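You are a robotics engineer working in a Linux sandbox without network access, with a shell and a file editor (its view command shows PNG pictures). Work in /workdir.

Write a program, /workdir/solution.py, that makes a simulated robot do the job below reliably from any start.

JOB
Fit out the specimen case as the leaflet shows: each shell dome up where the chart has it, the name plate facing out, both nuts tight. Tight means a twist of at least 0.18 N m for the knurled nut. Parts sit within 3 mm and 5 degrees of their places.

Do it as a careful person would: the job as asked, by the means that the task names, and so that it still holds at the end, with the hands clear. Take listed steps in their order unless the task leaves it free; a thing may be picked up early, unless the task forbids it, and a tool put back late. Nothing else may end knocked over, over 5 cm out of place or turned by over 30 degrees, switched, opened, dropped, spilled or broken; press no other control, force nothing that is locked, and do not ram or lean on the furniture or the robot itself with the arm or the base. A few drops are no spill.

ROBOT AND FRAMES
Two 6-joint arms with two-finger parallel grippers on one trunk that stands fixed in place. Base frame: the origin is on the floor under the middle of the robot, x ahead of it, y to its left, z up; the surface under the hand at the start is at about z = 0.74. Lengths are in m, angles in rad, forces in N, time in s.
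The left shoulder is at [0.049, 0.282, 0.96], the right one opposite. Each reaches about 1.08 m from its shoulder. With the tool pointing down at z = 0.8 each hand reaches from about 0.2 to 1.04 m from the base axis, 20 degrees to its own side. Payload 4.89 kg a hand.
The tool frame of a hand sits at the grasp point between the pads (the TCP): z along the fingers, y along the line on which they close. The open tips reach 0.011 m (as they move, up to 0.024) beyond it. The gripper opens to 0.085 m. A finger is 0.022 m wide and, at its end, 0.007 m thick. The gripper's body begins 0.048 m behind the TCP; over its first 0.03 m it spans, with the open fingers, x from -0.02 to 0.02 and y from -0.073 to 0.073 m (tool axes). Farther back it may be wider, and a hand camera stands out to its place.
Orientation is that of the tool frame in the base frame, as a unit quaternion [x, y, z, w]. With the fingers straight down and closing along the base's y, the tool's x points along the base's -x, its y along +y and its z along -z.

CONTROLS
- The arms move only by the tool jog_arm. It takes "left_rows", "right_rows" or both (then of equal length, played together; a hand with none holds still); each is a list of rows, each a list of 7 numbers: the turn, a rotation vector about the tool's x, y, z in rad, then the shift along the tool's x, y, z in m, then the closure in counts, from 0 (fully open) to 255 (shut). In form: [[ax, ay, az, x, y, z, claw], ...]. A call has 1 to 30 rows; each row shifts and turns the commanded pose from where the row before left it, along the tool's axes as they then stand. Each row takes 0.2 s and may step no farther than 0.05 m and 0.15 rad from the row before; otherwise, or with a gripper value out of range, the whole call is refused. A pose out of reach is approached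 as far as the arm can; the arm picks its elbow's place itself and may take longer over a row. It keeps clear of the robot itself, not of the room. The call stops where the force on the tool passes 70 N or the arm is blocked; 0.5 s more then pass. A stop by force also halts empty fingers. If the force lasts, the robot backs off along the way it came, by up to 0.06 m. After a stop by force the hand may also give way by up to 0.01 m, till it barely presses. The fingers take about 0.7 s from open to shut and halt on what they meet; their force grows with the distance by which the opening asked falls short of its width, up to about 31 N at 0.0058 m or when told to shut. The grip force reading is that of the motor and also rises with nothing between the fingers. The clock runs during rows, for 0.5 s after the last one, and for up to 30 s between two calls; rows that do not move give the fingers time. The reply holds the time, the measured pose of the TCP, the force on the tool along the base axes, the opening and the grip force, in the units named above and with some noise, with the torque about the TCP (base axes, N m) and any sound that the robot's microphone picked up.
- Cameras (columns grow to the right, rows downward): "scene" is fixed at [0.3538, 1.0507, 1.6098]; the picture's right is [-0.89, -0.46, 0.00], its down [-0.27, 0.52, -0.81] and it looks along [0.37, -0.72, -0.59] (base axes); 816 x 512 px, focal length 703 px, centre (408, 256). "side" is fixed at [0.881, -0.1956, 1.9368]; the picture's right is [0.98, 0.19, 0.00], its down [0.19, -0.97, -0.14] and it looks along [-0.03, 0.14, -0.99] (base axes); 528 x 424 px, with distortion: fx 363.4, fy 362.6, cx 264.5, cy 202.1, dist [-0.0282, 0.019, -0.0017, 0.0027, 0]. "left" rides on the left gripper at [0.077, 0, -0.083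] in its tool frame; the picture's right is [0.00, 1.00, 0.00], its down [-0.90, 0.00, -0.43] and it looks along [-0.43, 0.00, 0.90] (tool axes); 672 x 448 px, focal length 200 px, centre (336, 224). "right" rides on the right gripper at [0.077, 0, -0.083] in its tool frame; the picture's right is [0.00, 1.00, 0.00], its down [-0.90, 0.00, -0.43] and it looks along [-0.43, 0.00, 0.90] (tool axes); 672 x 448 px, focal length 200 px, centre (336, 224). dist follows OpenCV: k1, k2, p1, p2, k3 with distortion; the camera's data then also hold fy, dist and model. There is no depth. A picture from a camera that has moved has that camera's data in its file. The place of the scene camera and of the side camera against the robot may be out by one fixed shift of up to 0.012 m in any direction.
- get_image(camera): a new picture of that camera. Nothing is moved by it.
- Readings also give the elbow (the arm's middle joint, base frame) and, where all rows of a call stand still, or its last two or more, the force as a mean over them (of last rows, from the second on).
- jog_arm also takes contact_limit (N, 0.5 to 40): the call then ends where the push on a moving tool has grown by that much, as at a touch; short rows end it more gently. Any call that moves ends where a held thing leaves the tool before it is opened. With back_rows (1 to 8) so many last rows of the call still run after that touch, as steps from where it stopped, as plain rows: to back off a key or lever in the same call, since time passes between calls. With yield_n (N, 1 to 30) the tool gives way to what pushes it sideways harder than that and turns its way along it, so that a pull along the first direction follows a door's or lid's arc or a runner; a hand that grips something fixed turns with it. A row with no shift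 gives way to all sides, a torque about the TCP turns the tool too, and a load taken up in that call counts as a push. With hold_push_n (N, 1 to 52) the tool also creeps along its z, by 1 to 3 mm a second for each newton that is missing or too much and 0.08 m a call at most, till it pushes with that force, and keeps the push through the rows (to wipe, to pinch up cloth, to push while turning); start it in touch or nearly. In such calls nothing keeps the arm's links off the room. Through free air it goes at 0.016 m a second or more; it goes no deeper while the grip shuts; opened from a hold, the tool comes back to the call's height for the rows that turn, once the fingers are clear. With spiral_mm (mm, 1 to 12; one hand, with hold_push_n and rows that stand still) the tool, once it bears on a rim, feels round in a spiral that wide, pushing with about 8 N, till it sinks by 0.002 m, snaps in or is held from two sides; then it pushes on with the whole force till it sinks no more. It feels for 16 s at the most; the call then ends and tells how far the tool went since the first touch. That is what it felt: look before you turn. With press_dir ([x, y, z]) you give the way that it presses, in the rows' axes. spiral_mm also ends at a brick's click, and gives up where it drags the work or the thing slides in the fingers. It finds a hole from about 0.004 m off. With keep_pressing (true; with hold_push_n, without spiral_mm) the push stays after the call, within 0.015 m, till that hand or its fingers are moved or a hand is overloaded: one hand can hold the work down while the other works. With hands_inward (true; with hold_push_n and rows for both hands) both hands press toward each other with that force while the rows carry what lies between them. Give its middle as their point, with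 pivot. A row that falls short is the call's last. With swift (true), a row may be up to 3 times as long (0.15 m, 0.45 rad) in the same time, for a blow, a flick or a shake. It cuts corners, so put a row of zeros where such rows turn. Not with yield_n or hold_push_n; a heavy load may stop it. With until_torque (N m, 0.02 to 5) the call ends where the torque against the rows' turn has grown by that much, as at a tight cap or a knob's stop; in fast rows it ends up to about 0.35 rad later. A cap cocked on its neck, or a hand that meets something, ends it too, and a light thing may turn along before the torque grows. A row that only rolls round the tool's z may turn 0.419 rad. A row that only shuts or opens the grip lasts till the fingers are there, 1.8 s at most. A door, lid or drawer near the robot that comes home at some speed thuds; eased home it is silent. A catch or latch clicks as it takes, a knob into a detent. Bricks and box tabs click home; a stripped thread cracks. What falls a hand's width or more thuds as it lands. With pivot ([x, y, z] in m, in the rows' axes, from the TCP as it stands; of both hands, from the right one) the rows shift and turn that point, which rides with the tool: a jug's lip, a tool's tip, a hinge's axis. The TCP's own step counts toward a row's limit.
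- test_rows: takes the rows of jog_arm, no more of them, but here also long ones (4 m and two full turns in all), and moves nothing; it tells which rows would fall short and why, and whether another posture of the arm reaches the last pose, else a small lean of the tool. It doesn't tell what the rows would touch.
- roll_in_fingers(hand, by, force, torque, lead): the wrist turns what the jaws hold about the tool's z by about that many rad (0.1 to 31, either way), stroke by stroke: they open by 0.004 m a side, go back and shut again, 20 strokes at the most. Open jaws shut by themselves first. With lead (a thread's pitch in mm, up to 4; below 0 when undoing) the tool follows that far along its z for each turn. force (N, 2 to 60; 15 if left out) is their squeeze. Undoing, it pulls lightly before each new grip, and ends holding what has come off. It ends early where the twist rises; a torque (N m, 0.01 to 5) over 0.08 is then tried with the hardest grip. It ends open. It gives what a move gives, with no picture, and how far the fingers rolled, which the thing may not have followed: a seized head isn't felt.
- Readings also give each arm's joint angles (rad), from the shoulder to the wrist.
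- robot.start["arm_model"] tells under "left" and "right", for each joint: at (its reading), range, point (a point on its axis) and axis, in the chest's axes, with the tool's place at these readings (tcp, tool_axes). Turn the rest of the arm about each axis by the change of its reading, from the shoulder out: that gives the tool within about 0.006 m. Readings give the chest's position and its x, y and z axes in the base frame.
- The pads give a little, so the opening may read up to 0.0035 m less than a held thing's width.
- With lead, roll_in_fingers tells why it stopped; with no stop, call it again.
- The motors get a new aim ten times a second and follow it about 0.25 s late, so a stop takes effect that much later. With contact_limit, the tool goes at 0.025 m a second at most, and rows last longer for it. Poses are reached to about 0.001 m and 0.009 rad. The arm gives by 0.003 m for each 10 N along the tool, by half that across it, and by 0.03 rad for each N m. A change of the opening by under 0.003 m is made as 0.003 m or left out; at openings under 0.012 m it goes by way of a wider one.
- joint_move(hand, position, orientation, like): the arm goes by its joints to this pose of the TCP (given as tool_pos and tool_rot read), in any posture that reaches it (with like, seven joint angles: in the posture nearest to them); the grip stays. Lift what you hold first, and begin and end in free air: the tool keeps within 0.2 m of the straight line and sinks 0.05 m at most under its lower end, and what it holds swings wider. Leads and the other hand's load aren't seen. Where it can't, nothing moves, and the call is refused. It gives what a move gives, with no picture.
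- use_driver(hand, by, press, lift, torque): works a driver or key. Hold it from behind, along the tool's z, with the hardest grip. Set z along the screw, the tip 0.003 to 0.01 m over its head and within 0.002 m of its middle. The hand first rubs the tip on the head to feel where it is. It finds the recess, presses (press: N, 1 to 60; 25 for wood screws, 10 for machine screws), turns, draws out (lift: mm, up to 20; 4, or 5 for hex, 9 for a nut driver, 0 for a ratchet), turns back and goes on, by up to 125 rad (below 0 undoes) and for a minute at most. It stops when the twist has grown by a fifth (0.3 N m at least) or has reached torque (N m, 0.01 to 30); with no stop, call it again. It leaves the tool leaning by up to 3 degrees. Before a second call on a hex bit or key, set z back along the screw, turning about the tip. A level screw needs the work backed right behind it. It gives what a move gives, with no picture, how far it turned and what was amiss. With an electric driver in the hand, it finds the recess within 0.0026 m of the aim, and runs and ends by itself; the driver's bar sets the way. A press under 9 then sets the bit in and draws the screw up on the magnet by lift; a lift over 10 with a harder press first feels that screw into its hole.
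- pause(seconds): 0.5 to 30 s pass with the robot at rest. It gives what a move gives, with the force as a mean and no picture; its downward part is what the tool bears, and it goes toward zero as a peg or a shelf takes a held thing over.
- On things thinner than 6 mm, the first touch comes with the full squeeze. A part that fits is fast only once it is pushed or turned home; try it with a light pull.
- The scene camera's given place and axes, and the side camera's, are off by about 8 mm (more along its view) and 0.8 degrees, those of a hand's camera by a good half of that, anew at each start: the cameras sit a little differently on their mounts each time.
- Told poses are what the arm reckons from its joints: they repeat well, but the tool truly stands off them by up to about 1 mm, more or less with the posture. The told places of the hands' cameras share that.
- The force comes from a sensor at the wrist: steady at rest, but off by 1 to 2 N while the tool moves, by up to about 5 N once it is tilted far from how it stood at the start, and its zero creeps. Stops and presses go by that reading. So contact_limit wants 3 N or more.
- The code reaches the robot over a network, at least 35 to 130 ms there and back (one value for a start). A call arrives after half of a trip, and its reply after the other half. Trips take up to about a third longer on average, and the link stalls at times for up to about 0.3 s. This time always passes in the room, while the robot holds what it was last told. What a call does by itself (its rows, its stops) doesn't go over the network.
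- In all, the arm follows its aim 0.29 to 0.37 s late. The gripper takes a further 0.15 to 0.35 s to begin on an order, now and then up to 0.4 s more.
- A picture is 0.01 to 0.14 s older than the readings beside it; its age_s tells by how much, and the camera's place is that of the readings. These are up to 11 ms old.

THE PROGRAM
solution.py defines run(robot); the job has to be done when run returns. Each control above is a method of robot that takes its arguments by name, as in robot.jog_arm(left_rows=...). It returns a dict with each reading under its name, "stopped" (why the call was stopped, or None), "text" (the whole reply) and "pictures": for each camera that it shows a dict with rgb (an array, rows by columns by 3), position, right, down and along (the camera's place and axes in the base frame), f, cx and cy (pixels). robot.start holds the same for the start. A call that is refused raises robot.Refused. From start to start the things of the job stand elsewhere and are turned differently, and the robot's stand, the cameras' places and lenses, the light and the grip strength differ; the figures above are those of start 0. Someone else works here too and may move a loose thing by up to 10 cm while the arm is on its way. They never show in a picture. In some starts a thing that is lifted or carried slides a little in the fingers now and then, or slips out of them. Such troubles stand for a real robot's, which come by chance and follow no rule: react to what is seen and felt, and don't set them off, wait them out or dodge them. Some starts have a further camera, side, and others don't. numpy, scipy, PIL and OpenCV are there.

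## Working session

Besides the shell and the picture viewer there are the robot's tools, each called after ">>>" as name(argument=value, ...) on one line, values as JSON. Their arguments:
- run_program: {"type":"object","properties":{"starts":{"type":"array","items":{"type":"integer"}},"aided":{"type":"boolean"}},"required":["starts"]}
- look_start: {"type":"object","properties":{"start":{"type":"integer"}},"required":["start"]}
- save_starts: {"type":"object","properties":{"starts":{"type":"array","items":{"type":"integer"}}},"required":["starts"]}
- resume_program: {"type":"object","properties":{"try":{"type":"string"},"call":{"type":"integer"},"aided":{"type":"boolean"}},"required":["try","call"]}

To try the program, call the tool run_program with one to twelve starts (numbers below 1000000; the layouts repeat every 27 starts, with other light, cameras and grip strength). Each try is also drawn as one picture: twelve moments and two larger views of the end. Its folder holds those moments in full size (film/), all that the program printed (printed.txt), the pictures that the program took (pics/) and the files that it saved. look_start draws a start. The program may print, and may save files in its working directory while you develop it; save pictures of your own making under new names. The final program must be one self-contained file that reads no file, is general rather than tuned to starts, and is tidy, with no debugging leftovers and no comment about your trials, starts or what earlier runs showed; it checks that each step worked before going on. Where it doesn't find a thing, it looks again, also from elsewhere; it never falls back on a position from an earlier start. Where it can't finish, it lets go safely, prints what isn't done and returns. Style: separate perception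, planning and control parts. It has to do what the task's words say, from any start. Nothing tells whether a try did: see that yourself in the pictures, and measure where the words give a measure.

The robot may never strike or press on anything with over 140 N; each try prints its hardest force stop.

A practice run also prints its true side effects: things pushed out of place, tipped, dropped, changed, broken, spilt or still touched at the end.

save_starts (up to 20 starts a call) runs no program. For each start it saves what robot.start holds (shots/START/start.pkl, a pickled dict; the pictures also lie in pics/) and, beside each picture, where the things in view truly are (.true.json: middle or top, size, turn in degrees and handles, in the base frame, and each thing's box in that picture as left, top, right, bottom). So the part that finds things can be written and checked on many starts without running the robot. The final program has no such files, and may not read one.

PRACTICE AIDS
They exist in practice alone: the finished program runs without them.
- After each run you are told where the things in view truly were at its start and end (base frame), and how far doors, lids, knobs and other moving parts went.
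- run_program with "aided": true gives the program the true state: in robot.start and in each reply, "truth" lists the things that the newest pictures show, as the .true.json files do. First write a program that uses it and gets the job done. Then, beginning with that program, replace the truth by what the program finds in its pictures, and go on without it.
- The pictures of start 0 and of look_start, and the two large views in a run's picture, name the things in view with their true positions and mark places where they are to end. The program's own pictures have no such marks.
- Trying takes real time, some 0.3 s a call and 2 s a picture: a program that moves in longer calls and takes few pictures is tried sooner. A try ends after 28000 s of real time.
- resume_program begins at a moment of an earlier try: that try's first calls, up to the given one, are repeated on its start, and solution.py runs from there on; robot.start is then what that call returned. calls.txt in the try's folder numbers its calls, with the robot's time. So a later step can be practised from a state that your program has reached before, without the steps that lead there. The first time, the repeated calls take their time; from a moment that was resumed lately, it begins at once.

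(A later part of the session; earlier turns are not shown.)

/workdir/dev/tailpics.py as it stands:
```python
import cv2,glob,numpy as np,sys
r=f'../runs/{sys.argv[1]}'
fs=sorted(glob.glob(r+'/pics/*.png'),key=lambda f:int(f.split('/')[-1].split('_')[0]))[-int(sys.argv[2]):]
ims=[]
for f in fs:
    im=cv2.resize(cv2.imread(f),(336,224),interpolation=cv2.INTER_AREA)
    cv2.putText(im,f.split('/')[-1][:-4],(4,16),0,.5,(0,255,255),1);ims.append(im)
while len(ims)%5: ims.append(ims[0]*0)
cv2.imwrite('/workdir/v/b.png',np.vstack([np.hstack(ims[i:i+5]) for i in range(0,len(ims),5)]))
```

```bash
nproc; uptime; cd /workdir; ls -la --time-style=full-iso runs/050_start*/film.png runs/050_start*/solution.py runs/049_start*/film.png | awk '{print $7,$9}'; cd dev; python3 tailpics.py 050_start316 40; cp ../v/b.png ../v/b316.png; python3 tailpics.py 050_start319 40; cp ../v/b.png ../v/b319.png; ls src; wc -l src/*
```

```text
2
 12:29:12 up 1 day, 10:32,  0 users,  load average: 0.00, 0.00, 0.00
00:00:00.000000000 runs/049_start296/film.png
00:00:00.000000000 runs/049_start297/film.png
00:00:00.000000000 runs/049_start298/film.png
00:00:00.000000000 runs/049_start299/film.png
00:00:00.000000000 runs/049_start300/film.png
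00:00:00.000000000 runs/049_start301/film.png
00:00:00.000000000 runs/049_start302/film.png
00:00:00.000000000 runs/049_start303/film.png
00:00:00.000000000 runs/049_start304/film.png
00:00:00.000000000 runs/049_start305/film.png
00:00:00.000000000 runs/049_start306/film.png
00:00:00.000000000 runs/049_start308/film.png
00:00:00.000000000 runs/050_start307/film.png
09:54:20.057004594 runs/050_start307/solution.py
00:00:00.000000000 runs/050_start309/film.png
09:54:11.820819345 runs/050_start309/solution.py
00:00:00.000000000 runs/050_start310/film.png
09:53:31.936291312 runs/050_start310/solution.py
00:00:00.000000000 runs/050_start311/film.png
09:54:16.657501556 runs/050_start311/solution.py
00:00:00.000000000 runs/050_start312/film.png
09:53:31.403348624 runs/050_start312/solution.py
00:00:00.000000000 runs/050_start313/film.png
09:52:40.688824276 runs/050_start313/solution.py
00:00:00.000000000 runs/050_start314/film.png
09:52:46.706458118 runs/050_start314/solution.py
00:00:00.000000000 runs/050_start315/film.png
09:52:46.826719551 runs/050_start315/solution.py
00:00:00.000000000 runs/050_start316/film.png
09:52:46.998016190 runs/050_start316/solution.py
00:00:00.000000000 runs/050_start317/film.png
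09:54:21.287897160 runs/050_start317/solution.py
00:00:00.000000000 runs/050_start318/film.png
09:53:28.331137327 runs/050_start318/solution.py
00:00:00.000000000 runs/050_start319/film.png
09:53:32.104139602 runs/050_start319/solution.py
a_base.py
b_things.py
c_see.py
d_shells.py
d_tumbled.py
e_plan.py
f_ctl.py
g_job.py
z_debug.py
    87 src/a_base.py
   188 src/b_things.py
   422 src/c_see.py
   247 src/d_shells.py
    89 src/d_tumbled.py
   442 src/e_plan.py
   146 src/f_ctl.py
   903 src/g_job.py
    95 src/z_debug.py
  2619 total
```

View /workdir/v/b316.png

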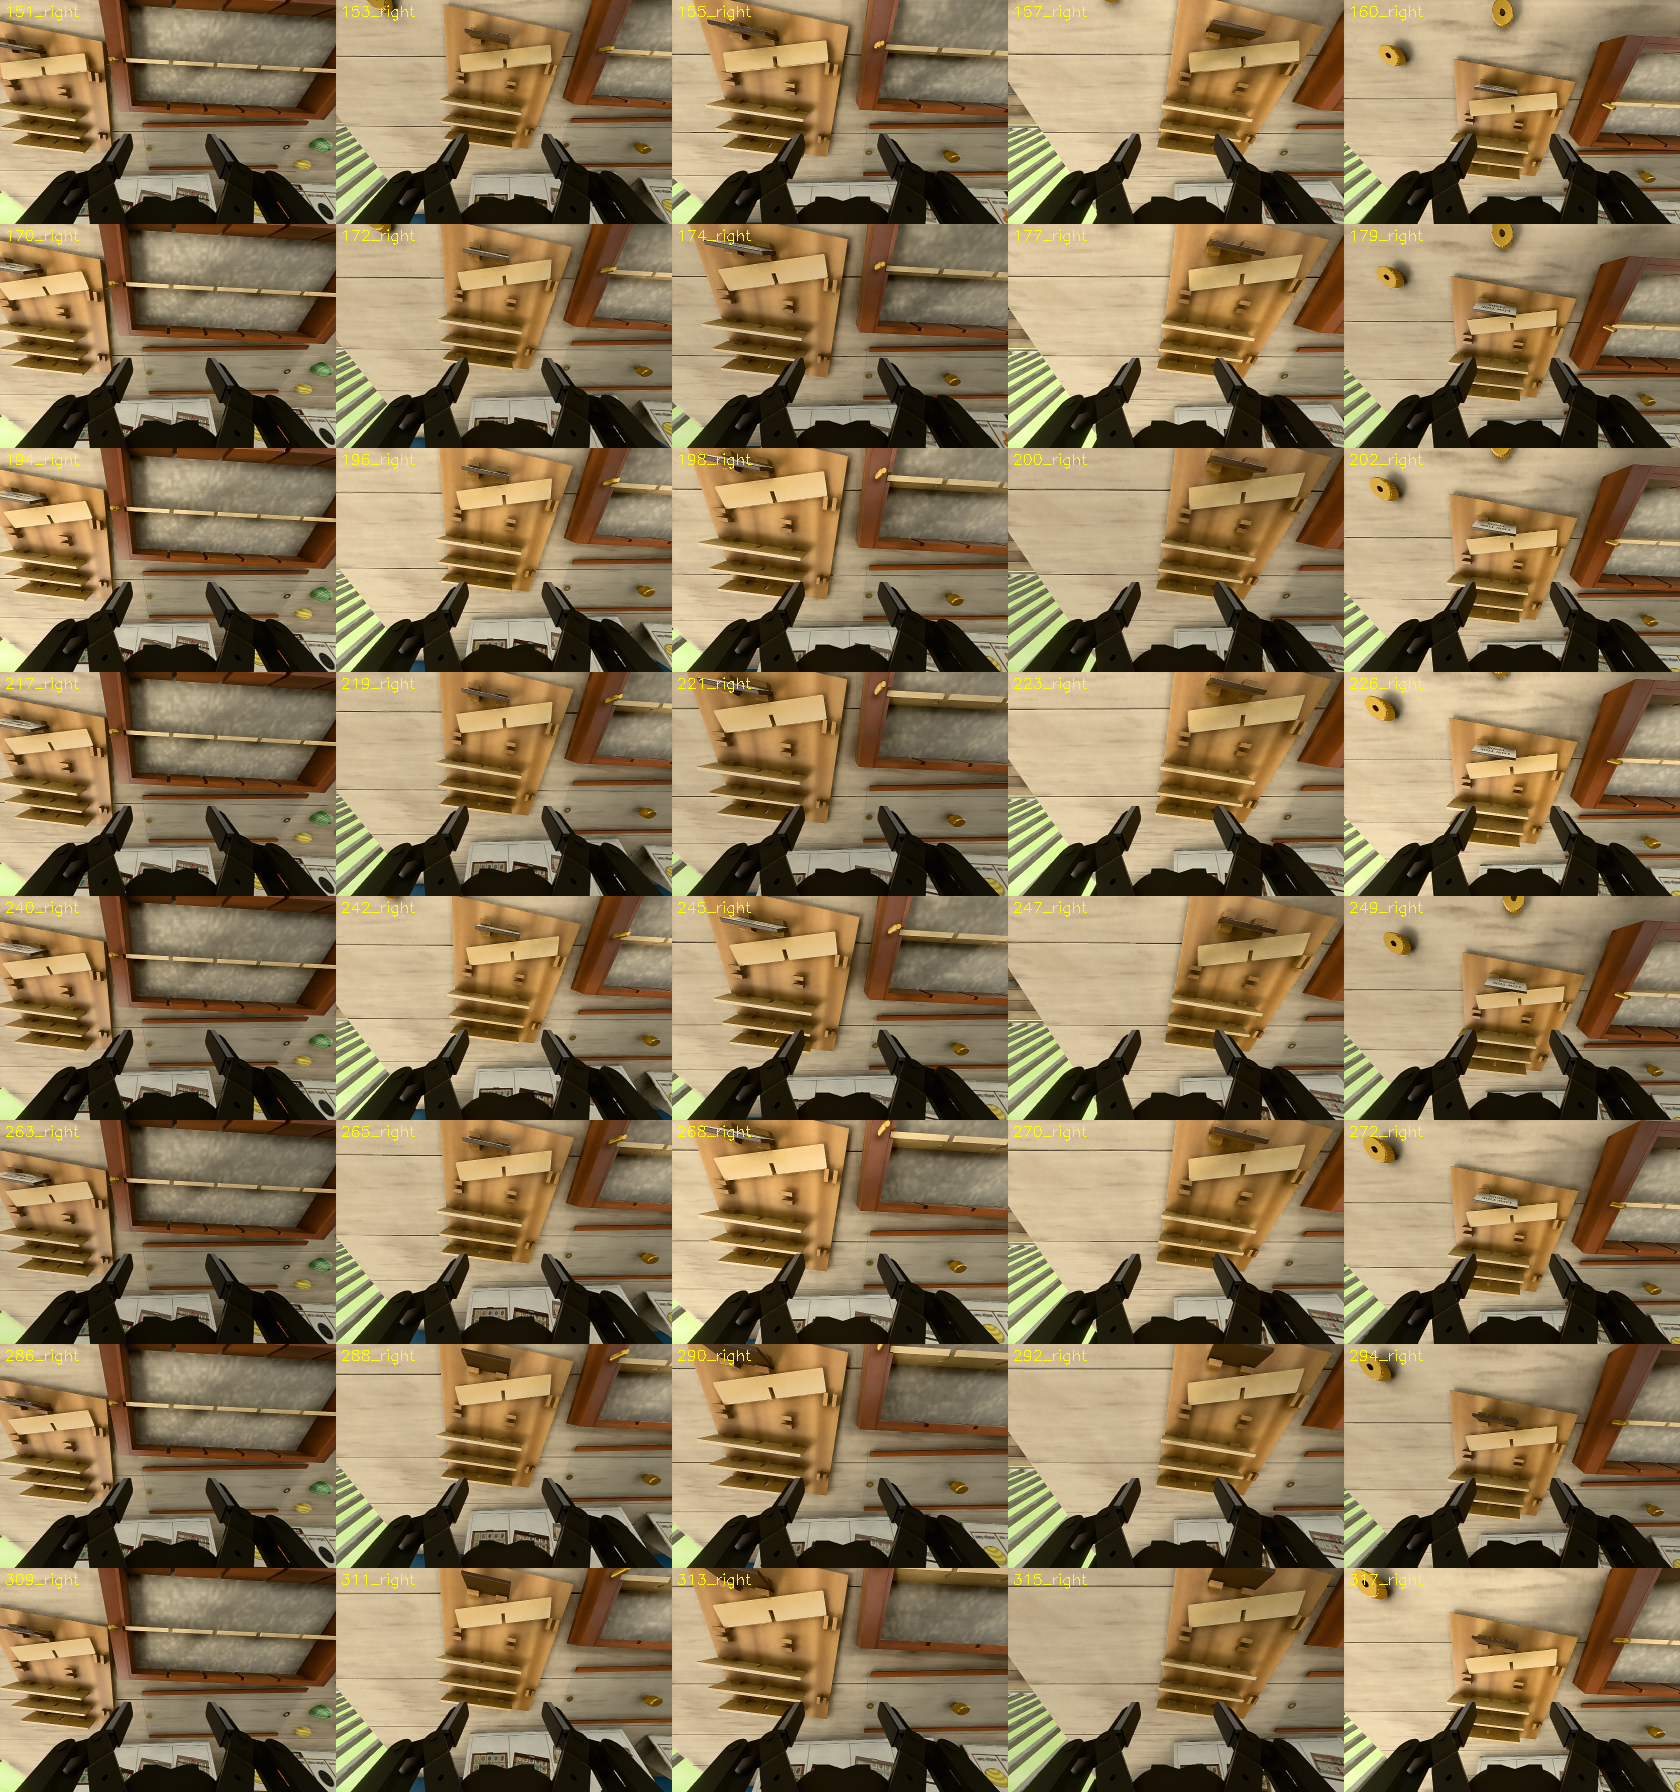

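View /workdir/v/b319.png

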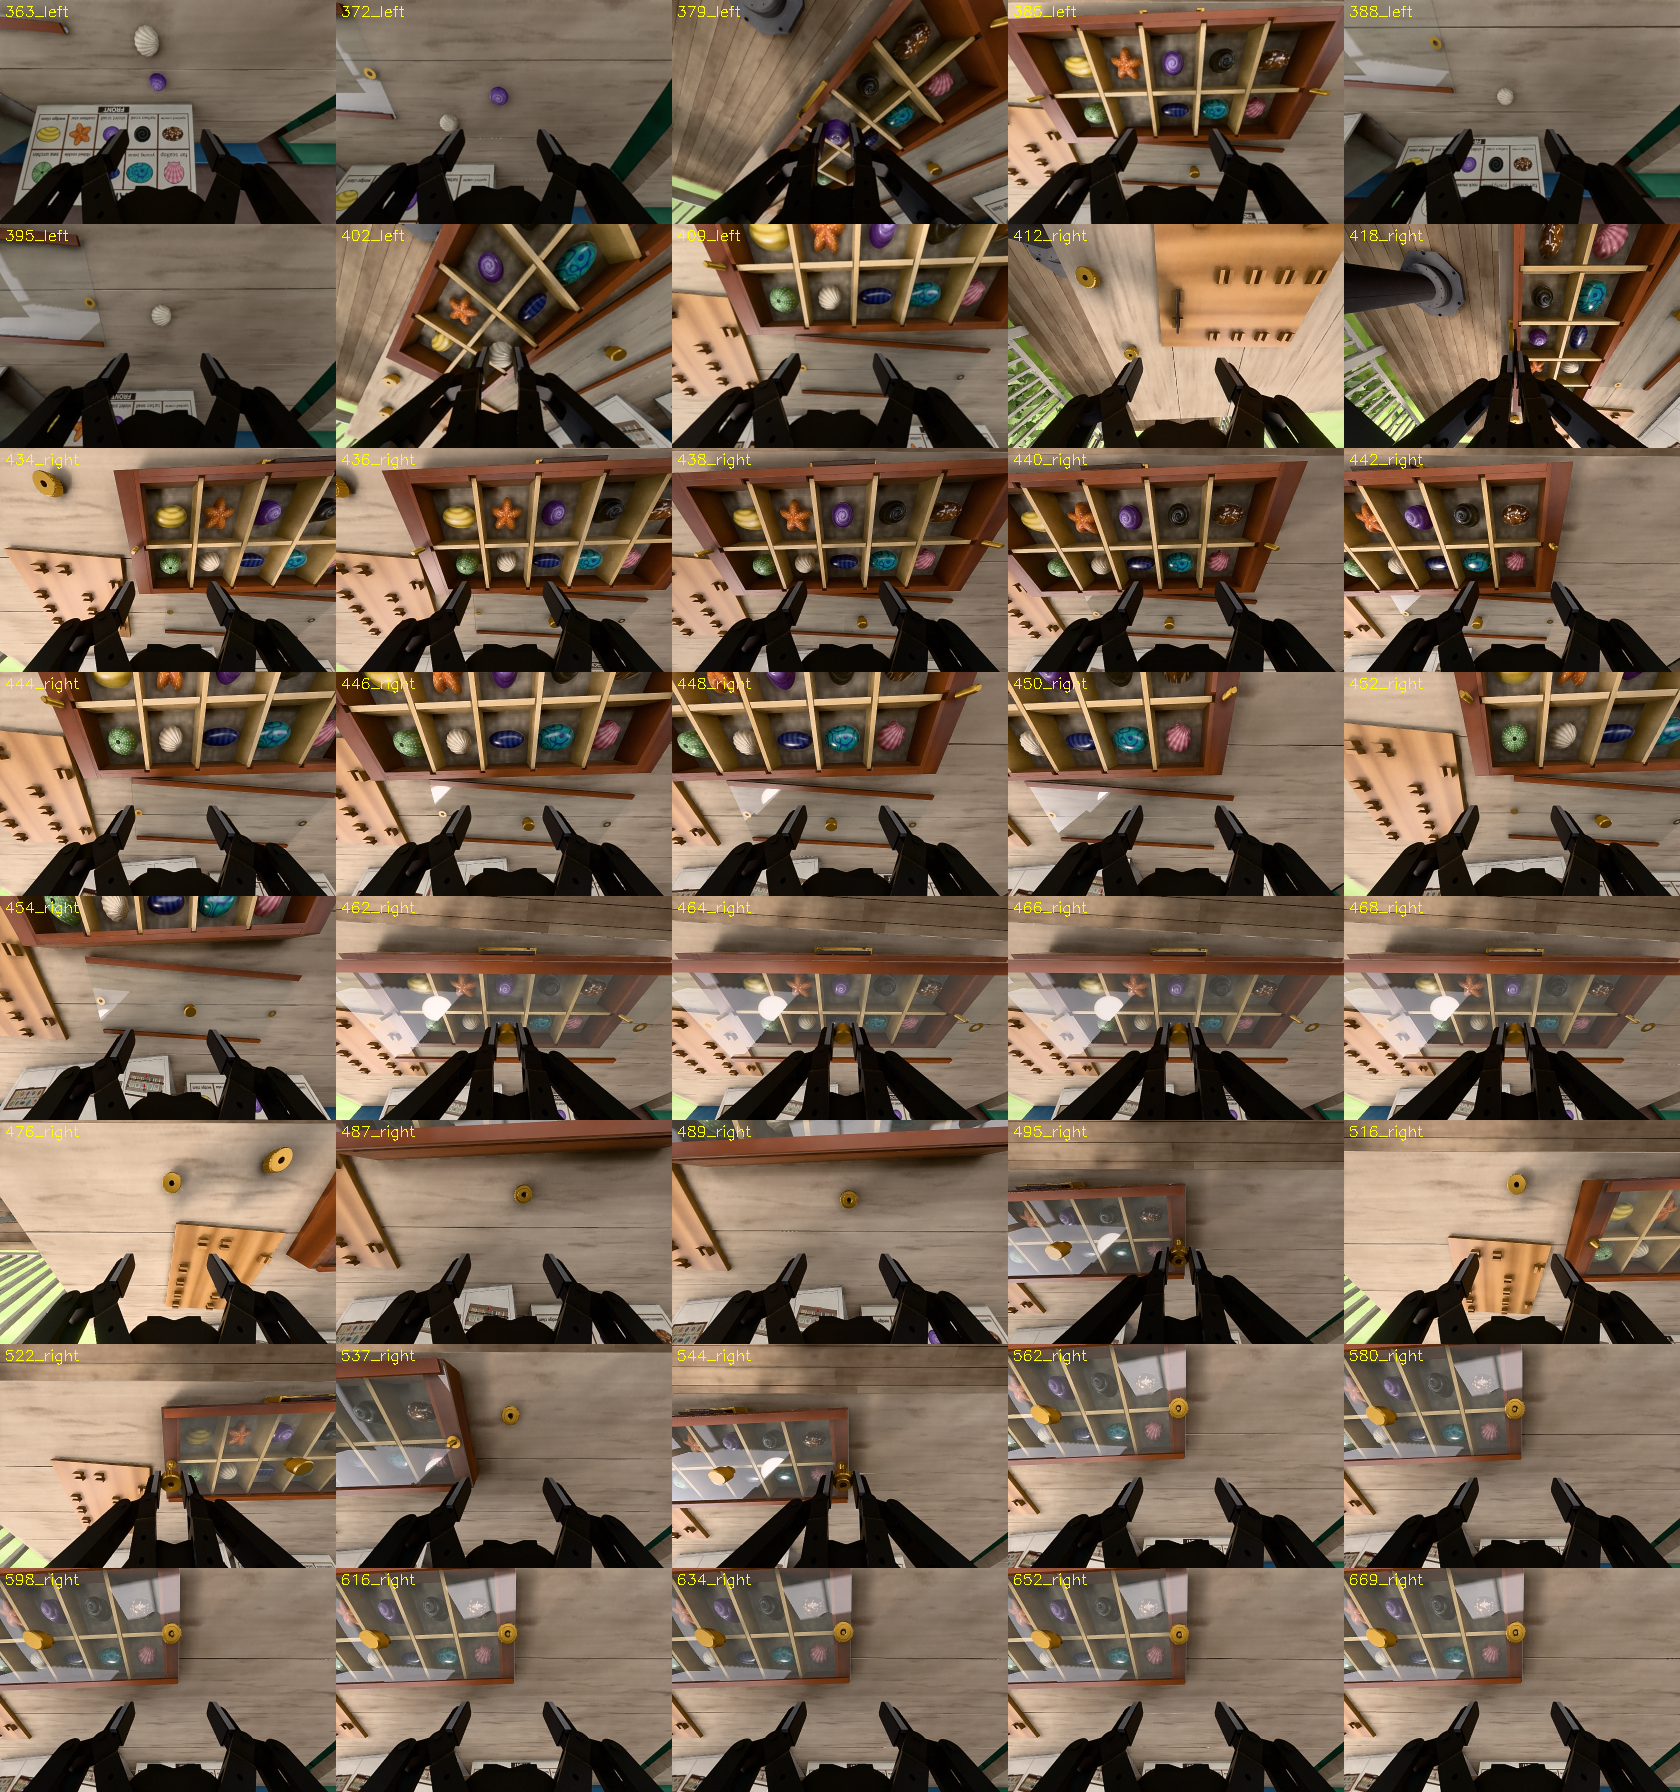

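```bash
cd /workdir; sed -n 1476,2070p solution.py
```

```text
# Control
# ======================================================================================


class Trouble(Exception):
    """A step didn't work."""


class Hand:
    """One arm with its gripper and camera.

    Jogs are relative, so the commanded pose is tracked in `aim`. The body that the fingers hold is the `load`;
    its pose follows the hand until it is let go or lost.
    """

    DEAD_BAND = np.array([0.0007] * 3 + [0.006] * 3)

    def __init__(self, robot, side):
        self.robot, self.side, self.camera = robot, side, Camera()
        self.load = self.last_load = self.in_hand = None
        self._read(robot.start)
        self.aim, self.opening = self.pose, self.gap

    def _read(self, reply):
        rotation = Rotation.from_quat(reply[f"{self.side}_tool_rot"]).as_matrix()
        self.pose = rigid(rotation, reply[f"{self.side}_tool_pos"])
        self.gap, self.squeeze = reply[f"{self.side}_finger_gap"], reply[f"{self.side}_finger_force"]
        self.joints = reply[f"{self.side}_joint angles"]
        if self.load:
            self.load.pose = self.pose @ self.in_hand
            if not self.pinching or "left the tool" in (reply["stopped"] or ""):
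                self.load = None

    def _call(self, control, **arguments):
        """Returns why the call was stopped, or None."""
        try:
            reply = control(**arguments)
        except self.robot.Refused as refusal:
            raise Trouble(f"the robot refused: {refusal}") from refusal
        self._read(reply)
        return reply["stopped"]

    def offset_from(self, pose):
        """The measured pose less the given one: three shifts and three turns, in the base's axes."""
        return np.r_[self.pose[:3, 3] - pose[:3, 3], turn_vector(self.pose[:3, :3] @ pose[:3, :3].T)]

    def _jog(self, way, **options):
        """Plays a way that begins at the aim. Returns why it was stopped, or None."""
        claw = int(np.clip(round((0.0853 - self.opening) / 0.000333), 0, 255))
        steps = [inverse(start) @ end for start, end in zip(way, way[1:])]
        rows = [[*map(float, turn_vector(step[:3, :3])), *map(float, step[:3, 3]), claw] for step in steps]
        stopped = self._call(self.robot.jog_arm, **{f"{self.side}_rows": rows}, **options)
        aim = way[-1]
        if stopped:
            passed = way_through(way, 0.0005)
            aim = min(passed, key=lambda pose: np.linalg.norm(self.offset_from(pose) * (1, 1, 1, 0.1, 0.1, 0.1)))
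        offset = self.offset_from(aim)
        offset -= np.clip(offset, -self.DEAD_BAND, self.DEAD_BAND)
        self.aim = rigid(turn(offset[3:]) @ aim[:3, :3], aim[:3, 3] + offset[:3])
        return stopped

    def move(self, *poses, step=0.04, **options):
        """Goes through the poses in straight lines. Returns why it was stopped, or None."""
        way = way_through([self.aim, *poses], step)[1:]
        for first in range(0, len(way), 28):
            stopped = self._jog([self.aim] + way[first:first + 28], **options)
            if stopped:
                return stopped
        return None

    def go(self, *poses, step=0.04):
        """A move through free air, which nothing should stop."""
        stopped = self.move(*poses, step=step)
        if stopped:
            raise Trouble(f"the {self.side} hand was {stopped}")

    def rise(self, height, step=0.04):
        self.go(raised(self.aim, height), step=step)

    def travel(self, pose, z=CLEAR_Z, step=0.04):
        self.go(*over_the_top(self.side, self.aim, pose, z), step=step)

    def tool_at(self, place):
        """The pose of the tool that brings its load to that place."""
        return place @ inverse(self.in_hand)

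    def carry(self, end, way=None):
        """Takes the load along a way, or else above all that stands on the table, and feels its way down to the end."""
        self.check_hold()
        z = CARRY_Z + end[2, 3] - (end @ self.in_hand)[2, 3]
        self.go(*(way or over_the_top(self.side, self.aim, end, z)[:-1]), step=0.02)
        self.check_hold()
        if np.linalg.norm((end - self.aim)[:3, 3]) > 2 * MM and self.touch(end, 8, 0.005):
            self.rise(0.003)
        self.check_hold()

    def touch(self, pose, limit=4.0, step=0.0025):
        """Feels its way toward the pose. Returns how far short of it the hand ended."""
        stopped = self.move(pose, step=step, contact_limit=limit)
        return float(np.linalg.norm(self.offset_from(pose)[:3])) if stopped else 0.0

    def set_opening(self, opening):
        self.opening = opening
        if self._jog([self.aim, self.aim]):
            self._jog([self.aim, self.aim])

    @property
    def pinching(self):
        return self.opening == 0 and self.gap > 1.5 * MM

    def grasp(self, body, least, most):
        """Shuts the fingers on a body, whose width between them has to lie within these bounds."""
        self.set_opening(0)
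        if not least < self.gap < most:
            self.set_opening(min(self.gap + 0.008, OPEN))
            raise Trouble(f"the {self.side} hand missed its grip")
        self.load = self.last_load = body
        self.in_hand = inverse(self.pose) @ body.pose

    def check_hold(self):
        if not self.load:
            raise Trouble(f"the {self.side} hand lost what it held")

    def load_is_at(self, pose):
        """Corrects the grip by what was seen or felt."""
        self.check_hold()
        self.load.pose, self.in_hand = pose, inverse(self.pose) @ pose

    def screw(self, angle, lead, torque):
        """Turns what the jaws hold, stroke by stroke, and ends open. Returns whether the twist stopped it."""
        self.load = None
        stopped = self._call(self.robot.roll_in_fingers, hand=self.side, by=angle, lead=lead, torque=torque)
        self.aim, self.opening = self.pose, self.gap
        return any(word in (stopped or "") for word in ("torque", "too hard"))

    def unwind(self):
        """Rolls the upright tool back to yaw 0, the way round that the wrist allows."""
        shares = np.linspace(0, 1, 15) * (self.joints[0] - self.joints[-1])
        self._jog([self.aim @ flat(0, 0, share) for share in shares])

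    def look(self):
        picture = self.robot.get_image(camera=self.side)["pictures"][self.side]
        return View(picture, self.camera, self.pose[:3, 3], self.gap)


# ======================================================================================
# The job
# ======================================================================================

NEAR_TABLE = np.array([0.02, 0.02, 0.001, 0.003, 0.003, 0.1])
LID_IN_FINGERS = np.array([0.003, 0.003, 0.003, 0.03, 0.02, 0.03])
LOOKOUTS = {"left": ((0.88, 0.2, 0.92), (0.86, 0.45, 0.95), (0.74, 0.36, 0.92), (0.9, -0.02, 0.98)),
            "right": ((0.74, -0.1, 0.93), (0.88, -0.28, 0.95), (0.74, -0.3, 0.93), (0.9, 0.08, 0.98))}
LID_SLIDES = steps_within((0, 6 * MM, 6 * MM, 6 * DEG, 0, 9 * DEG), (1, 7, 7, 9, 1, 37))


class Job:
    def __init__(self, robot):
        self.left, self.right = Hand(robot, "left"), Hand(robot, "right")
        self.case = self.case_start = self.work = self.lid = self.rack = None
        self.strips, self.in_rack, self.seated, self.empty_places = [], [], [], []
        self.pieces, self.felt, self.accepted, self.on_studs = {}, {}, {}, {}
        self.searched, self.fallen, self.misled = set(), set(), set()

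    # ---- Shared steps

    def park(self, hand):
        pose = tool_pose(0.56, 0.5 * SIDES[hand.side], 0.98)
        if distance(hand.aim, pose) > 0.01:
            hand.opening = OPEN
            hand.travel(pose)

    def take_turn(self, hand):
        """Gets the other hand out of the way."""
        self.park(self.left if hand is self.right else self.right)
        return hand

    def look_from(self, hand, pose):
        hand.opening = OPEN
        hand.travel(pulled_in(hand.side, pose))
        return hand.look()

    def refit(self, body, view, others=()):
        """Finds the case or the lid again: near where it was, unless it clearly matches better farther off."""
        start, body.freedom, fits = body.pose, NEAR_TABLE, []
        pattern, name = (CASE_PATTERN, "case") if body is self.case else (LID_PATTERN, "lid")
        for wide in (False, True):
            if wide:
                yaws = yaw_of(start) + np.arange(-20, 20.1, 1.5) * DEG
                body.pose, _ = slide_pattern(pattern, [view], Grid.around(start, 0.33, 2 * MM), yaws, (), start[2, 3])
            fit([body, *others], [view], (6, 4, 2.5, 1.5, 1.5))
            if body.seen > 40 and body.support > (0.45 if distance(start, body.pose) < 3 * MM else 0.72):
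                fits.append((body.support - 0.08 * wide, at_height(levelled(body.pose), start[2, 3])))
                if body.support > 0.78:
                    break
        body.pose = max(fits, key=itemgetter(0))[1] if fits else start
        if not fits:
            raise Trouble(f"the {name} is not where it was")

    def see_case(self, hand):
        over = shifted(self.case.pose, (0, 0.1 * SIDES[hand.side], 0))
        self.refit(self.case, self.look_from(hand, look_pose(hand.side, over, 0.2)))

    def find_again(self, body):
        """Finds a strip or the lid that has left its place or the fingers. Returns its uppermost face."""
        self.see_case(self.right)
        for doubt, height in ((0.035, 0.175), (0.07, 0.22)):
            views = [self.look_from(self.right, look_pose("right", shifted(body.pose, (dx, dy, 0)), height + dz))
                     for dx, dy, dz in ((0, 0, 0.025), (0, 0.09, 0), (0, -0.09, 0), (-0.07, 0, 0))]
            face, merit, pose = find_fallen(body, doubt, views, self.in_rack + self.seated)
            if merit > (0.25 if body is self.lid else 0.42):
                break
        else:
            raise Trouble("a part that is not in its place wasn't found")
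        if body is not self.lid and face is FACES[body.shape][0]:
            pose = levelled(pose) if body.shape is PLATE else squared(levelled(pose), 0)
        body.pose = pose @ inverse(face.frame)
        return face

    def fixtures(self):
        return [Body(CASE_BULK, self.case.pose), Body(LID_BULK, self.lid.pose), Body(RACK_BULK, self.rack)]

    def obstacles(self, but=None):
        return ([Body(CASE_BULK, self.case.pose), Body(STUDS_BULK, self.case.pose), Body(LID_RELIEF, self.lid.pose),
                 Body(RACK_BULK, self.rack), *self.in_rack]
                + [body for piece, body in self.pieces.items() if piece is not but])

    def surroundings(self, strip):
        """The obstacles for a fallen strip; in the case, these are its walls and dividers."""
        bulk, *others = self.obstacles()
        return others + ([self.case, *self.seated] if self.in_case(strip.pose) else [bulk])

    def in_case(self, pose):
        return lies_over(pose, self.fixtures()[0])

    def on_ground(self, pose):
        """The level pose on what lies below this one."""
        heights = np.array([TABLE + CASE_FLOOR, self.lid.pose[2, 3] + GLASS_TOP, TABLE + RACK_TOP])
        under = [lies_over(pose, body) for body in self.fixtures()]
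        return at_height(levelled(pose), heights[under].max(initial=TABLE))

    # ---- Getting to know the table

    def find_case(self):
        for x, y in ((0.82, -0.08), (0.74, -0.2), (0.8, 0.06), (0.8, -0.35)):
            view = self.look_from(self.right, tool_pose(x, y, 0.98))
            pose, score = find_pattern(CASE_PATTERN, [view], -90 * DEG)
            if score > 0.5:
                return pose, view
        raise Trouble("the case wasn't found")

    def calibrated(self, views, rough):
        case = calibrate(views, rough)
        if case.support < 0.75:
            raise Trouble("a camera could not be calibrated")
        return case

    def survey(self):
        self.take_turn(self.right)
        rough, first = self.find_case()
        x, y = rough[:2, 3]
        stations = ((-0.11, -0.32, 0.97, 0), (-0.12, -0.05, 0.89, 0),
                    (-0.13, -0.06, 0.92, -80), (-0.13, 0.02, 0.92, 80))
        views = [first] + [self.look_from(self.right, tool_pose(x + dx, y + dy, z, yaw * DEG))
                           for dx, dy, z, yaw in stations]
        self.case = self.calibrated(views, rough)
        if not holder_shows(views, self.case.pose):
            self.case.pose = self.case.pose @ flat(0, 0, np.pi)

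        self.lid = Body(LID, find_pattern(LID_PATTERN, views[:1], -90 * DEG, [self.case])[0], ON_TABLE)
        self.refit(self.lid, views[0])
        self.case_start, self.work = self.case.pose, self.lid.pose
        self.rack, score = find_pattern(RACK_PATTERN, views[:3], 0, [self.case])
        if score < 0.5:
            raise Trouble("the rack wasn't found")
        self.strips = ([Body(LONG_DIVIDER, self.rack @ RACK_LONG, ON_TABLE / 5)]
                       + [Body(SHORT_DIVIDER, self.rack @ pose, ON_TABLE / 5) for pose in RACK_SHORTS]
                       + [Body(PLATE, self.rack @ RACK_PLATE, ON_TABLE / 5)])
        self.in_rack = list(self.strips)
        fit(self.in_rack, views[:2], (2.5, 2, 1.5))

        self.take_turn(self.left)
        stations = ((-0.12, 0.12, 0.9, 0), (-0.14, 0.12, 0.92, -80), (-0.14, 0.14, 0.92, 70), (-0.11, 0.26, 0.96, 0))
        self.calibrated([self.look_from(self.left, tool_pose(x + dx, y + dy, z, yaw * DEG))
                         for dx, dy, z, yaw in stations], self.case.pose)

    # ---- The lid and the case change places, so that the hands can work upright on the case

    def grip_knob(self, target):
        """Grips the lid such that the hand can bring it to the target."""
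        hand = self.take_turn(self.right)
        height = self.lid.pose[2, 3] - TABLE
        if min(abs(height), abs(height - CASE_TOP)) > 2 * MM:
            self.find_again(self.lid)
        else:
            self.refit(self.lid, self.look_from(hand, look_pose("right", self.lid.pose, 0.19 + height)))
        grip = first_in_reach("right", knob_grips(), [self.lid.pose, target], 0.05)
        if grip is None:
            raise Trouble("the lid is out of reach")
        hand.opening = 0.04
        hand.travel(raised(self.lid.pose @ grip, 0.025), CLEAR_Z + 0.02)
        if hand.touch(self.lid.pose @ grip) > 4 * MM:
            raise Trouble("the fingers met the lid from above")
        hand.grasp(self.lid, 19 * MM, 26 * MM)
        return hand

    def slide_lid(self, target):
        """Returns the motion that the lid made."""
        hand = self.grip_knob(target)
        before = self.lid.pose
        hand.move(hand.tool_at(target), step=0.005, contact_limit=15)
        hand.set_opening(0.04)
        hand.rise(0.03)
        self.lid.pose = at_height(levelled(self.lid.pose), target[2, 3])
        return self.lid.pose @ inverse(before)

    def drag_case(self, target):
        hand, start = self.left, squared(self.case.pose)
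        grip = first_in_reach("left", wall_grips(), [start, target], 0.03)
        if grip is None:
            raise Trouble("the case is out of reach")
        hand.opening = 0.03
        hand.travel(raised(start @ grip, 0.03))
        if hand.touch(start @ grip) < 3 * MM:
            with suppress(Trouble):
                hand.grasp(self.case, 7 * MM, 15 * MM)
                hand.move(target @ grip, step=0.01, contact_limit=12)
            hand.set_opening(0.03)
            self.case.pose = at_height(levelled(self.case.pose), TABLE)
        hand.rise(0.04)

    def bring_case_near(self):
        hand = self.grip_knob(squared(self.case_start))
        aside = hand.tool_at(shifted(self.work, (0.02, -0.22, 0.066)))
        hand.carry(aside)
        for attempt in range(4):
            self.see_case(self.left)
            hand.set_opening(0)
            hand.check_hold()
            if distance(self.case.pose, self.work) < 0.015:
                break
            if attempt == 3:
                raise Trouble("the case could not be drawn near")
            self.drag_case(self.work)
        self.park(self.left)
        parking = lid_parking(self.case_start, self.case.pose)
        hand.carry(raised(hand.tool_at(parking), 0.008))
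        hand.touch(raised(hand.tool_at(parking), -0.004), 3)
        hand.set_opening(0.04)
        hand.rise(0.03)
        self.lid.pose = parking

    def recalibrate(self, hand):
        """Sharpens the calibration with pictures from close by."""
        self.take_turn(hand)
        side = SIDES[hand.side]
        stations = np.array([(0.08, 0.2, 0), (0.04, 0.16, -85), (-0.06, 0.17, 0), (0, 0.16, 85)]) * (side, 1, side)
        views = [self.look_from(hand, look_pose(hand.side, shifted(self.case.pose, (0, dy, 0)), height, yaw * DEG))
                 for dy, height, yaw in stations]
        self.refit(self.case, views[0])
        case = Body(CASE, self.case.pose, ON_TABLE)
        fit([case], views, (3, 2, 1.5, 1.5), remount=True)
        self.case.pose = (case if case.support > 0.75 else self.calibrated(views, self.case.pose)).pose

    # ---- Dividers and name plate

    def grip_strip(self, hand, strip, grip):
        """Takes a standing strip by its faces."""
        tool = first_in_reach(hand.side, swayed(grip), [strip.pose], 0.03)
        if tool is None:
            raise Trouble("a part is out of reach")
        hand.opening = 0.018
        hand.travel(raised(strip.pose @ tool, 0.022))
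        if hand.touch(strip.pose @ tool, step=0.004) > 2 * MM:
            raise Trouble("the fingers met a part from above")
        hand.grasp(strip, 2.5 * MM, 6.5 * MM)
        hand.load_is_at(hand.pose @ inverse(grip))

    def take_by_edges(self, strip, face):
        hand, width = self.right, strip.shape.boxes[0, 1, 2]
        hand.opening = width + 0.012
        for tool, settled in edge_grips(strip, face, self.surroundings(strip)):
            hand.travel(tool @ flat(0, 0, 0, -0.055))
            short = hand.touch(tool @ flat(0, 0, 0, 0.001), 3)
            if short < 4 * MM:
                hand.rise(0.0004)
                strip.pose = settled
                hand.grasp(strip, width - 4 * MM, width + 3 * MM)
                return
        self.draw_aside(strip, face)
        raise Trouble("the fingers found no room beside a fallen part")

    def draw_aside(self, strip, face):
        """Drags a lying strip with the fingertips."""
        hand, shifts = self.right, drag_way(strip, face, self.surroundings(strip))
        tool = squared(levelled(strip.pose @ face.frame) @ flat(0, 0, 90 * DEG), 0) @ grip_at(0, 0, 0, 0, 0, 0.025)
        if not shifts or not within_reach("right", raised(tool, 0.055)):
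            return
        hand.opening = 0.025
        hand.travel(raised(tool, 0.055))
        if hand.touch(raised(tool, -0.008), 4) < 0.016:
            hand.move(*(shifted(hand.aim, shift) for shift in shifts), step=0.004, hold_push_n=5)
            strip.pose = shifted(strip.pose, shifts[-1])

    def take_lying(self, strip, face, seat):
        """The right hand lifts a lying strip by its edges and tilts it; the left takes it over by its faces."""
        right, left = self.right, self.left
        if strip.shape is not PLATE:
            front = FACES[strip.shape][1]
            strip.pose, face = strip.pose @ face.frame @ inverse(front.frame), front
        grips = [face_grip(strip, OFF_CENTRE + 0.02 * lean, yaw_of(face.frame), lean) for lean in LEANS]
        grip = first_in_reach("left", grips, [self.case.pose @ seat], 0.05)
        if grip is None:
            raise Trouble("the place for a fallen part is out of reach")
        self.take_by_edges(strip, face)
        right.carry(right.tool_at(HAND_OVER @ inverse(face.frame)))
        left.opening = 0.018
        left.travel(strip.pose @ grip @ flat(0, 0, 0, -0.04))
        left.touch(strip.pose @ grip, step=0.004)
        left.grasp(strip, 2.5 * MM, 10 * MM)
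        right.set_opening(right.gap + 0.01)
        right.go(right.aim @ flat(0, 0, 0, -0.04))
        left.load_is_at(left.pose @ inverse(grip))
        return self.take_turn(left)

    def take_strip(self, strip, seat):
        """Returns the hand that holds the strip by its faces."""
        hand, grip = self.take_turn(self.right), face_grip(strip, GRIP_PLACES[strip.shape][0])
        if strip in self.in_rack:
            view = self.look_from(hand, look_pose("right", strip.pose @ flat(-0.03, 0), 0.175, yaw_of(strip.pose)))
            fit(self.in_rack, [view], (3, 2, 1.5, 1.5))
        undisturbed = strip in self.in_rack and strip.support > 0.55
        self.in_rack = [other for other in self.in_rack if other is not strip]
        if not undisturbed:
            self.fallen.add(strip)
            face = self.find_again(strip)
            if face is not FACES[strip.shape][0]:
                return self.take_lying(strip, face, seat)
            grip = roomiest_grip(strip, self.surroundings(strip))
        self.grip_strip(hand, strip, grip)
        hand.rise(0.015, 0.008)
        return hand

    def reject_inverted(self, hand):
        self.carry_off(hand, 25 * DEG)
        self.set_down(hand)
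        raise Trouble("a divider was upside down, and was laid on its side")

    def line_up(self, hand, seat, tolerance, landmark=None):
        """Corrects the hand until a picture shows its load in line with the seat, a pose in the case."""
        for _ in range(4):
            hand.check_hold()
            part, view = hand.load, hand.look()
            part.pose = view.tool @ hand.in_hand
            if part is self.lid:
                hunt(part, view, LID_SLIDES, KNOB_MIDDLE)
            self.refit(self.case, view, [part, *self.seated])
            if part is not self.lid:
                part.pose = strip_in_fingers(view, part, landmark)
            if part.shape is LONG_DIVIDER and part in self.fallen and not notches_show(view, part):
                self.reject_inverted(hand)
            hand.in_hand, place = inverse(view.tool) @ part.pose, self.case.pose @ seat
            off = inverse(place) @ part.pose
            if abs(off[:2, 3]).max() < tolerance and abs(yaw_of(off)) < tolerance / 0.12:
                return
            hand.go(at_height(place, 0) @ inverse(at_height(levelled(part.pose), 0)) @ view.tool)

    def rest_on_walls(self, hand, force):
        """Presses the strip that the hand holds on the walls below, which sets it level in the fingers."""
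        if not hand.touch(raised(hand.aim, -0.032), force):
            raise Trouble("a part didn't come to rest on the walls")
        hand.load_is_at(at_height(levelled(hand.pose @ hand.in_hand), TABLE + CASE_TOP))

    def seat_divider(self, hand, seat, landmark):
        """Rubs a divider into its slots."""
        rim, beside = CASE_TOP - CASE_FLOOR, seat @ flat(0, 9 * MM)
        hand.carry(raised(hand.tool_at(self.case.pose @ beside), rim + 0.012))
        divider = hand.load
        divider.freedom = np.zeros(6)
        self.line_up(hand, beside, 1.5 * MM, landmark)
        self.rest_on_walls(hand, 6)
        above = raised(hand.tool_at(self.case.pose @ seat), rim + 0.004)
        hand.go(raised(hand.aim, 0.004), above, step=0.005)
        self.line_up(hand, seat, 0.7 * MM, landmark)
        hand.rise(-0.0055, 0.003)
        for _ in range(3):
            hand.go(*spiral(hand.aim, 2.2 * MM, 3 * MM))
            hand.touch(at_height(hand.aim, above[2, 3] - rim - 0.008), 8, 0.004)
            hand.check_hold()
            proud = divider.pose[2, 3] - TABLE - CASE_FLOOR
            if proud < 4 * MM:
                hand.set_opening(0.016)
                hand.rise(0.04)
                self.seated.append(Body(divider.shape, self.case.pose @ seat))
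                return
            if proud > 18 * MM:
                break
        if abs(proud - DIVIDER_HEIGHT / 2) < 4 * MM and divider.shape is SHORT_DIVIDER:
            self.reject_inverted(hand)
        raise Trouble("a divider didn't go down into its slots")

    def fit_long(self):
        seat = inverse(self.case.pose) @ squared(self.case.pose @ SEAT_LONG, 90 * DEG)
        self.seat_divider(self.take_strip(self.strips[0], seat), seat, -94 * MM)

    def fit_short(self, number):
        seat = sorted(SEAT_SHORTS, key=lambda seat: -(self.case.pose @ seat)[1, 3])[number]
        seat = inverse(self.case.pose) @ squared(self.case.pose @ seat, 0)
        self.seat_divider(self.take_strip(self.strips[1 + number], seat), seat, -72.5 * MM)

    def insert_plate(self, hand):
        """One corner goes down the wall into the holder and on to its end; the other follows, and the plate drops."""
        over_wall = hand.tool_at(self.case.pose @ OVER_FRONT_WALL)
        x = (inverse(self.case.pose) @ hand.load.pose)[0, 3]
        if hand is self.right and abs(x) > 0.2:
            self.carry_piece(hand, None, over_wall, [shifted(over_wall, np.sign(x) * 0.22 * self.case.pose[:3, 0])])
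        else:
            hand.carry(over_wall)
        self.refit(self.case, hand.look(), self.seated)
        hand.go(hand.tool_at(self.case.pose @ OVER_FRONT_WALL))
        self.rest_on_walls(hand, 0.5 * hand.squeeze)

        def corner_at(x, y, z, lean=6 * DEG):
            return hand.tool_at(self.case.pose @ plate_by_corner(x * MM, y * MM, z * MM, lean))

        hand.go(raised(hand.aim, 0.003), corner_at(24.5, -85, 41), corner_at(24.5, -85, 28), step=0.005)
        hand.go(corner_at(24.5, -80.2, 28), step=0.002)
        short = hand.touch(corner_at(24.5, -80.2, 21.5), 6, 0.0015)
        if short > 1.5 * MM:
            hand.go(corner_at(24.5, -85, 28), corner_at(24.5, -85, 45), step=0.005)
            return False
        for _ in range(3):
            end = 36.7 - hand.touch(corner_at(36, -80.2, 21.5), 3, 0.001) / MM
            if end > 30.2:
                break
        hand.go(corner_at(end, -80.5, 21.5, 0), step=0.001)
        hand.touch(corner_at(end, -80.8, 14, 0), 4, 0.001)
        hand.check_hold()
        hand.rise(0.001)
        hand.set_opening(0.015)
        return True

    def fit_plate(self):
        plate = self.strips[5]
        hand = self.take_strip(plate, SEAT_PLATE)
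        for _ in range(4):
            if not self.insert_plate(hand):
                continue
            probe = self.case.pose @ SEAT_PLATE @ grip_at(0, 9 * MM, PLATE_HEIGHT, 0, 0, 0.015)
            hand.go(raised(hand.aim, 0.018), raised(probe, 0.022))
            proud = hand.touch(raised(probe, -0.004), 5) - 4 * MM
            hand.rise(0.03)
            if proud < -3 * MM:
                raise Trouble("the name plate is not in its holder")
            if proud < 2.5 * MM:
                return
            plate.pose = raised(self.case.pose @ SEAT_PLATE, proud)
            self.grip_strip(hand, plate, grip_at(0, 0, max(31.5 * MM - proud, 17.5 * MM), 0, 0, 4 * MM))
        raise Trouble("the name plate didn't go into its holder")

    # ---- Shells and nuts

    def loose(self, pieces):
        return [piece for piece in pieces if piece not in self.pieces or not self.in_case(self.pieces[piece].pose)]

    def overview(self, hand, wide):
        """Pictures of the table on a hand's side; a wide overview takes in the middle too."""
        y, side = (self.case.pose if hand is self.left else self.rack)[1, 3], hand.side
        stations = LOOKOUTS[side] if wide else LOOKOUTS[side][:3]
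        return [self.look_from(self.take_turn(hand), tool_pose(x, y + dy, z)) for x, dy, z in stations]

    def search(self, pieces):
        """Maps the loose shells or nuts: the first time from their side of the table, then from all sides."""
        own, other = (self.right, self.left) if pieces is NUTS else (self.left, self.right)
        wide, strangers = own in self.searched, [body for piece, body in self.pieces.items() if piece not in pieces]
        blank = self.fixtures() + self.in_rack + self.empty_places + strangers
        views = (self.overview(other, wide) if wide else []) + self.overview(own, wide)
        self.searched.add(own)
        found = (dict(zip(self.loose(NUTS), find_nuts(views, blank))) if pieces is NUTS
                 else find_shells(views, self.loose(pieces), blank))
        self.pieces.update({piece: Body(piece.bulk, pose) for piece, pose in found.items()})

    def rummage(self, piece):
        """Looks for a piece in the case and on and about the lid."""
        matches, blank = [], self.backdrop(piece) + list(self.pieces.values()) + self.empty_places
        for body, x in product((self.case, self.lid), (-0.09, 0.09)):
            place = self.on_ground(body.pose @ flat(x, 0))
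            view = self.look_from(self.take_turn(self.right), look_pose("right", place, 0.2))
            matches.append(locate_piece(view, piece, place, 0.11, blank))
        pose, score = max(matches, key=itemgetter(1))
        if score > 0.55:
            self.pieces[piece] = Body(piece.bulk, pose)

    def place_of(self, piece):
        """Where a piece lies. After a false lead, the search for it begins at the case rather than on the table."""
```

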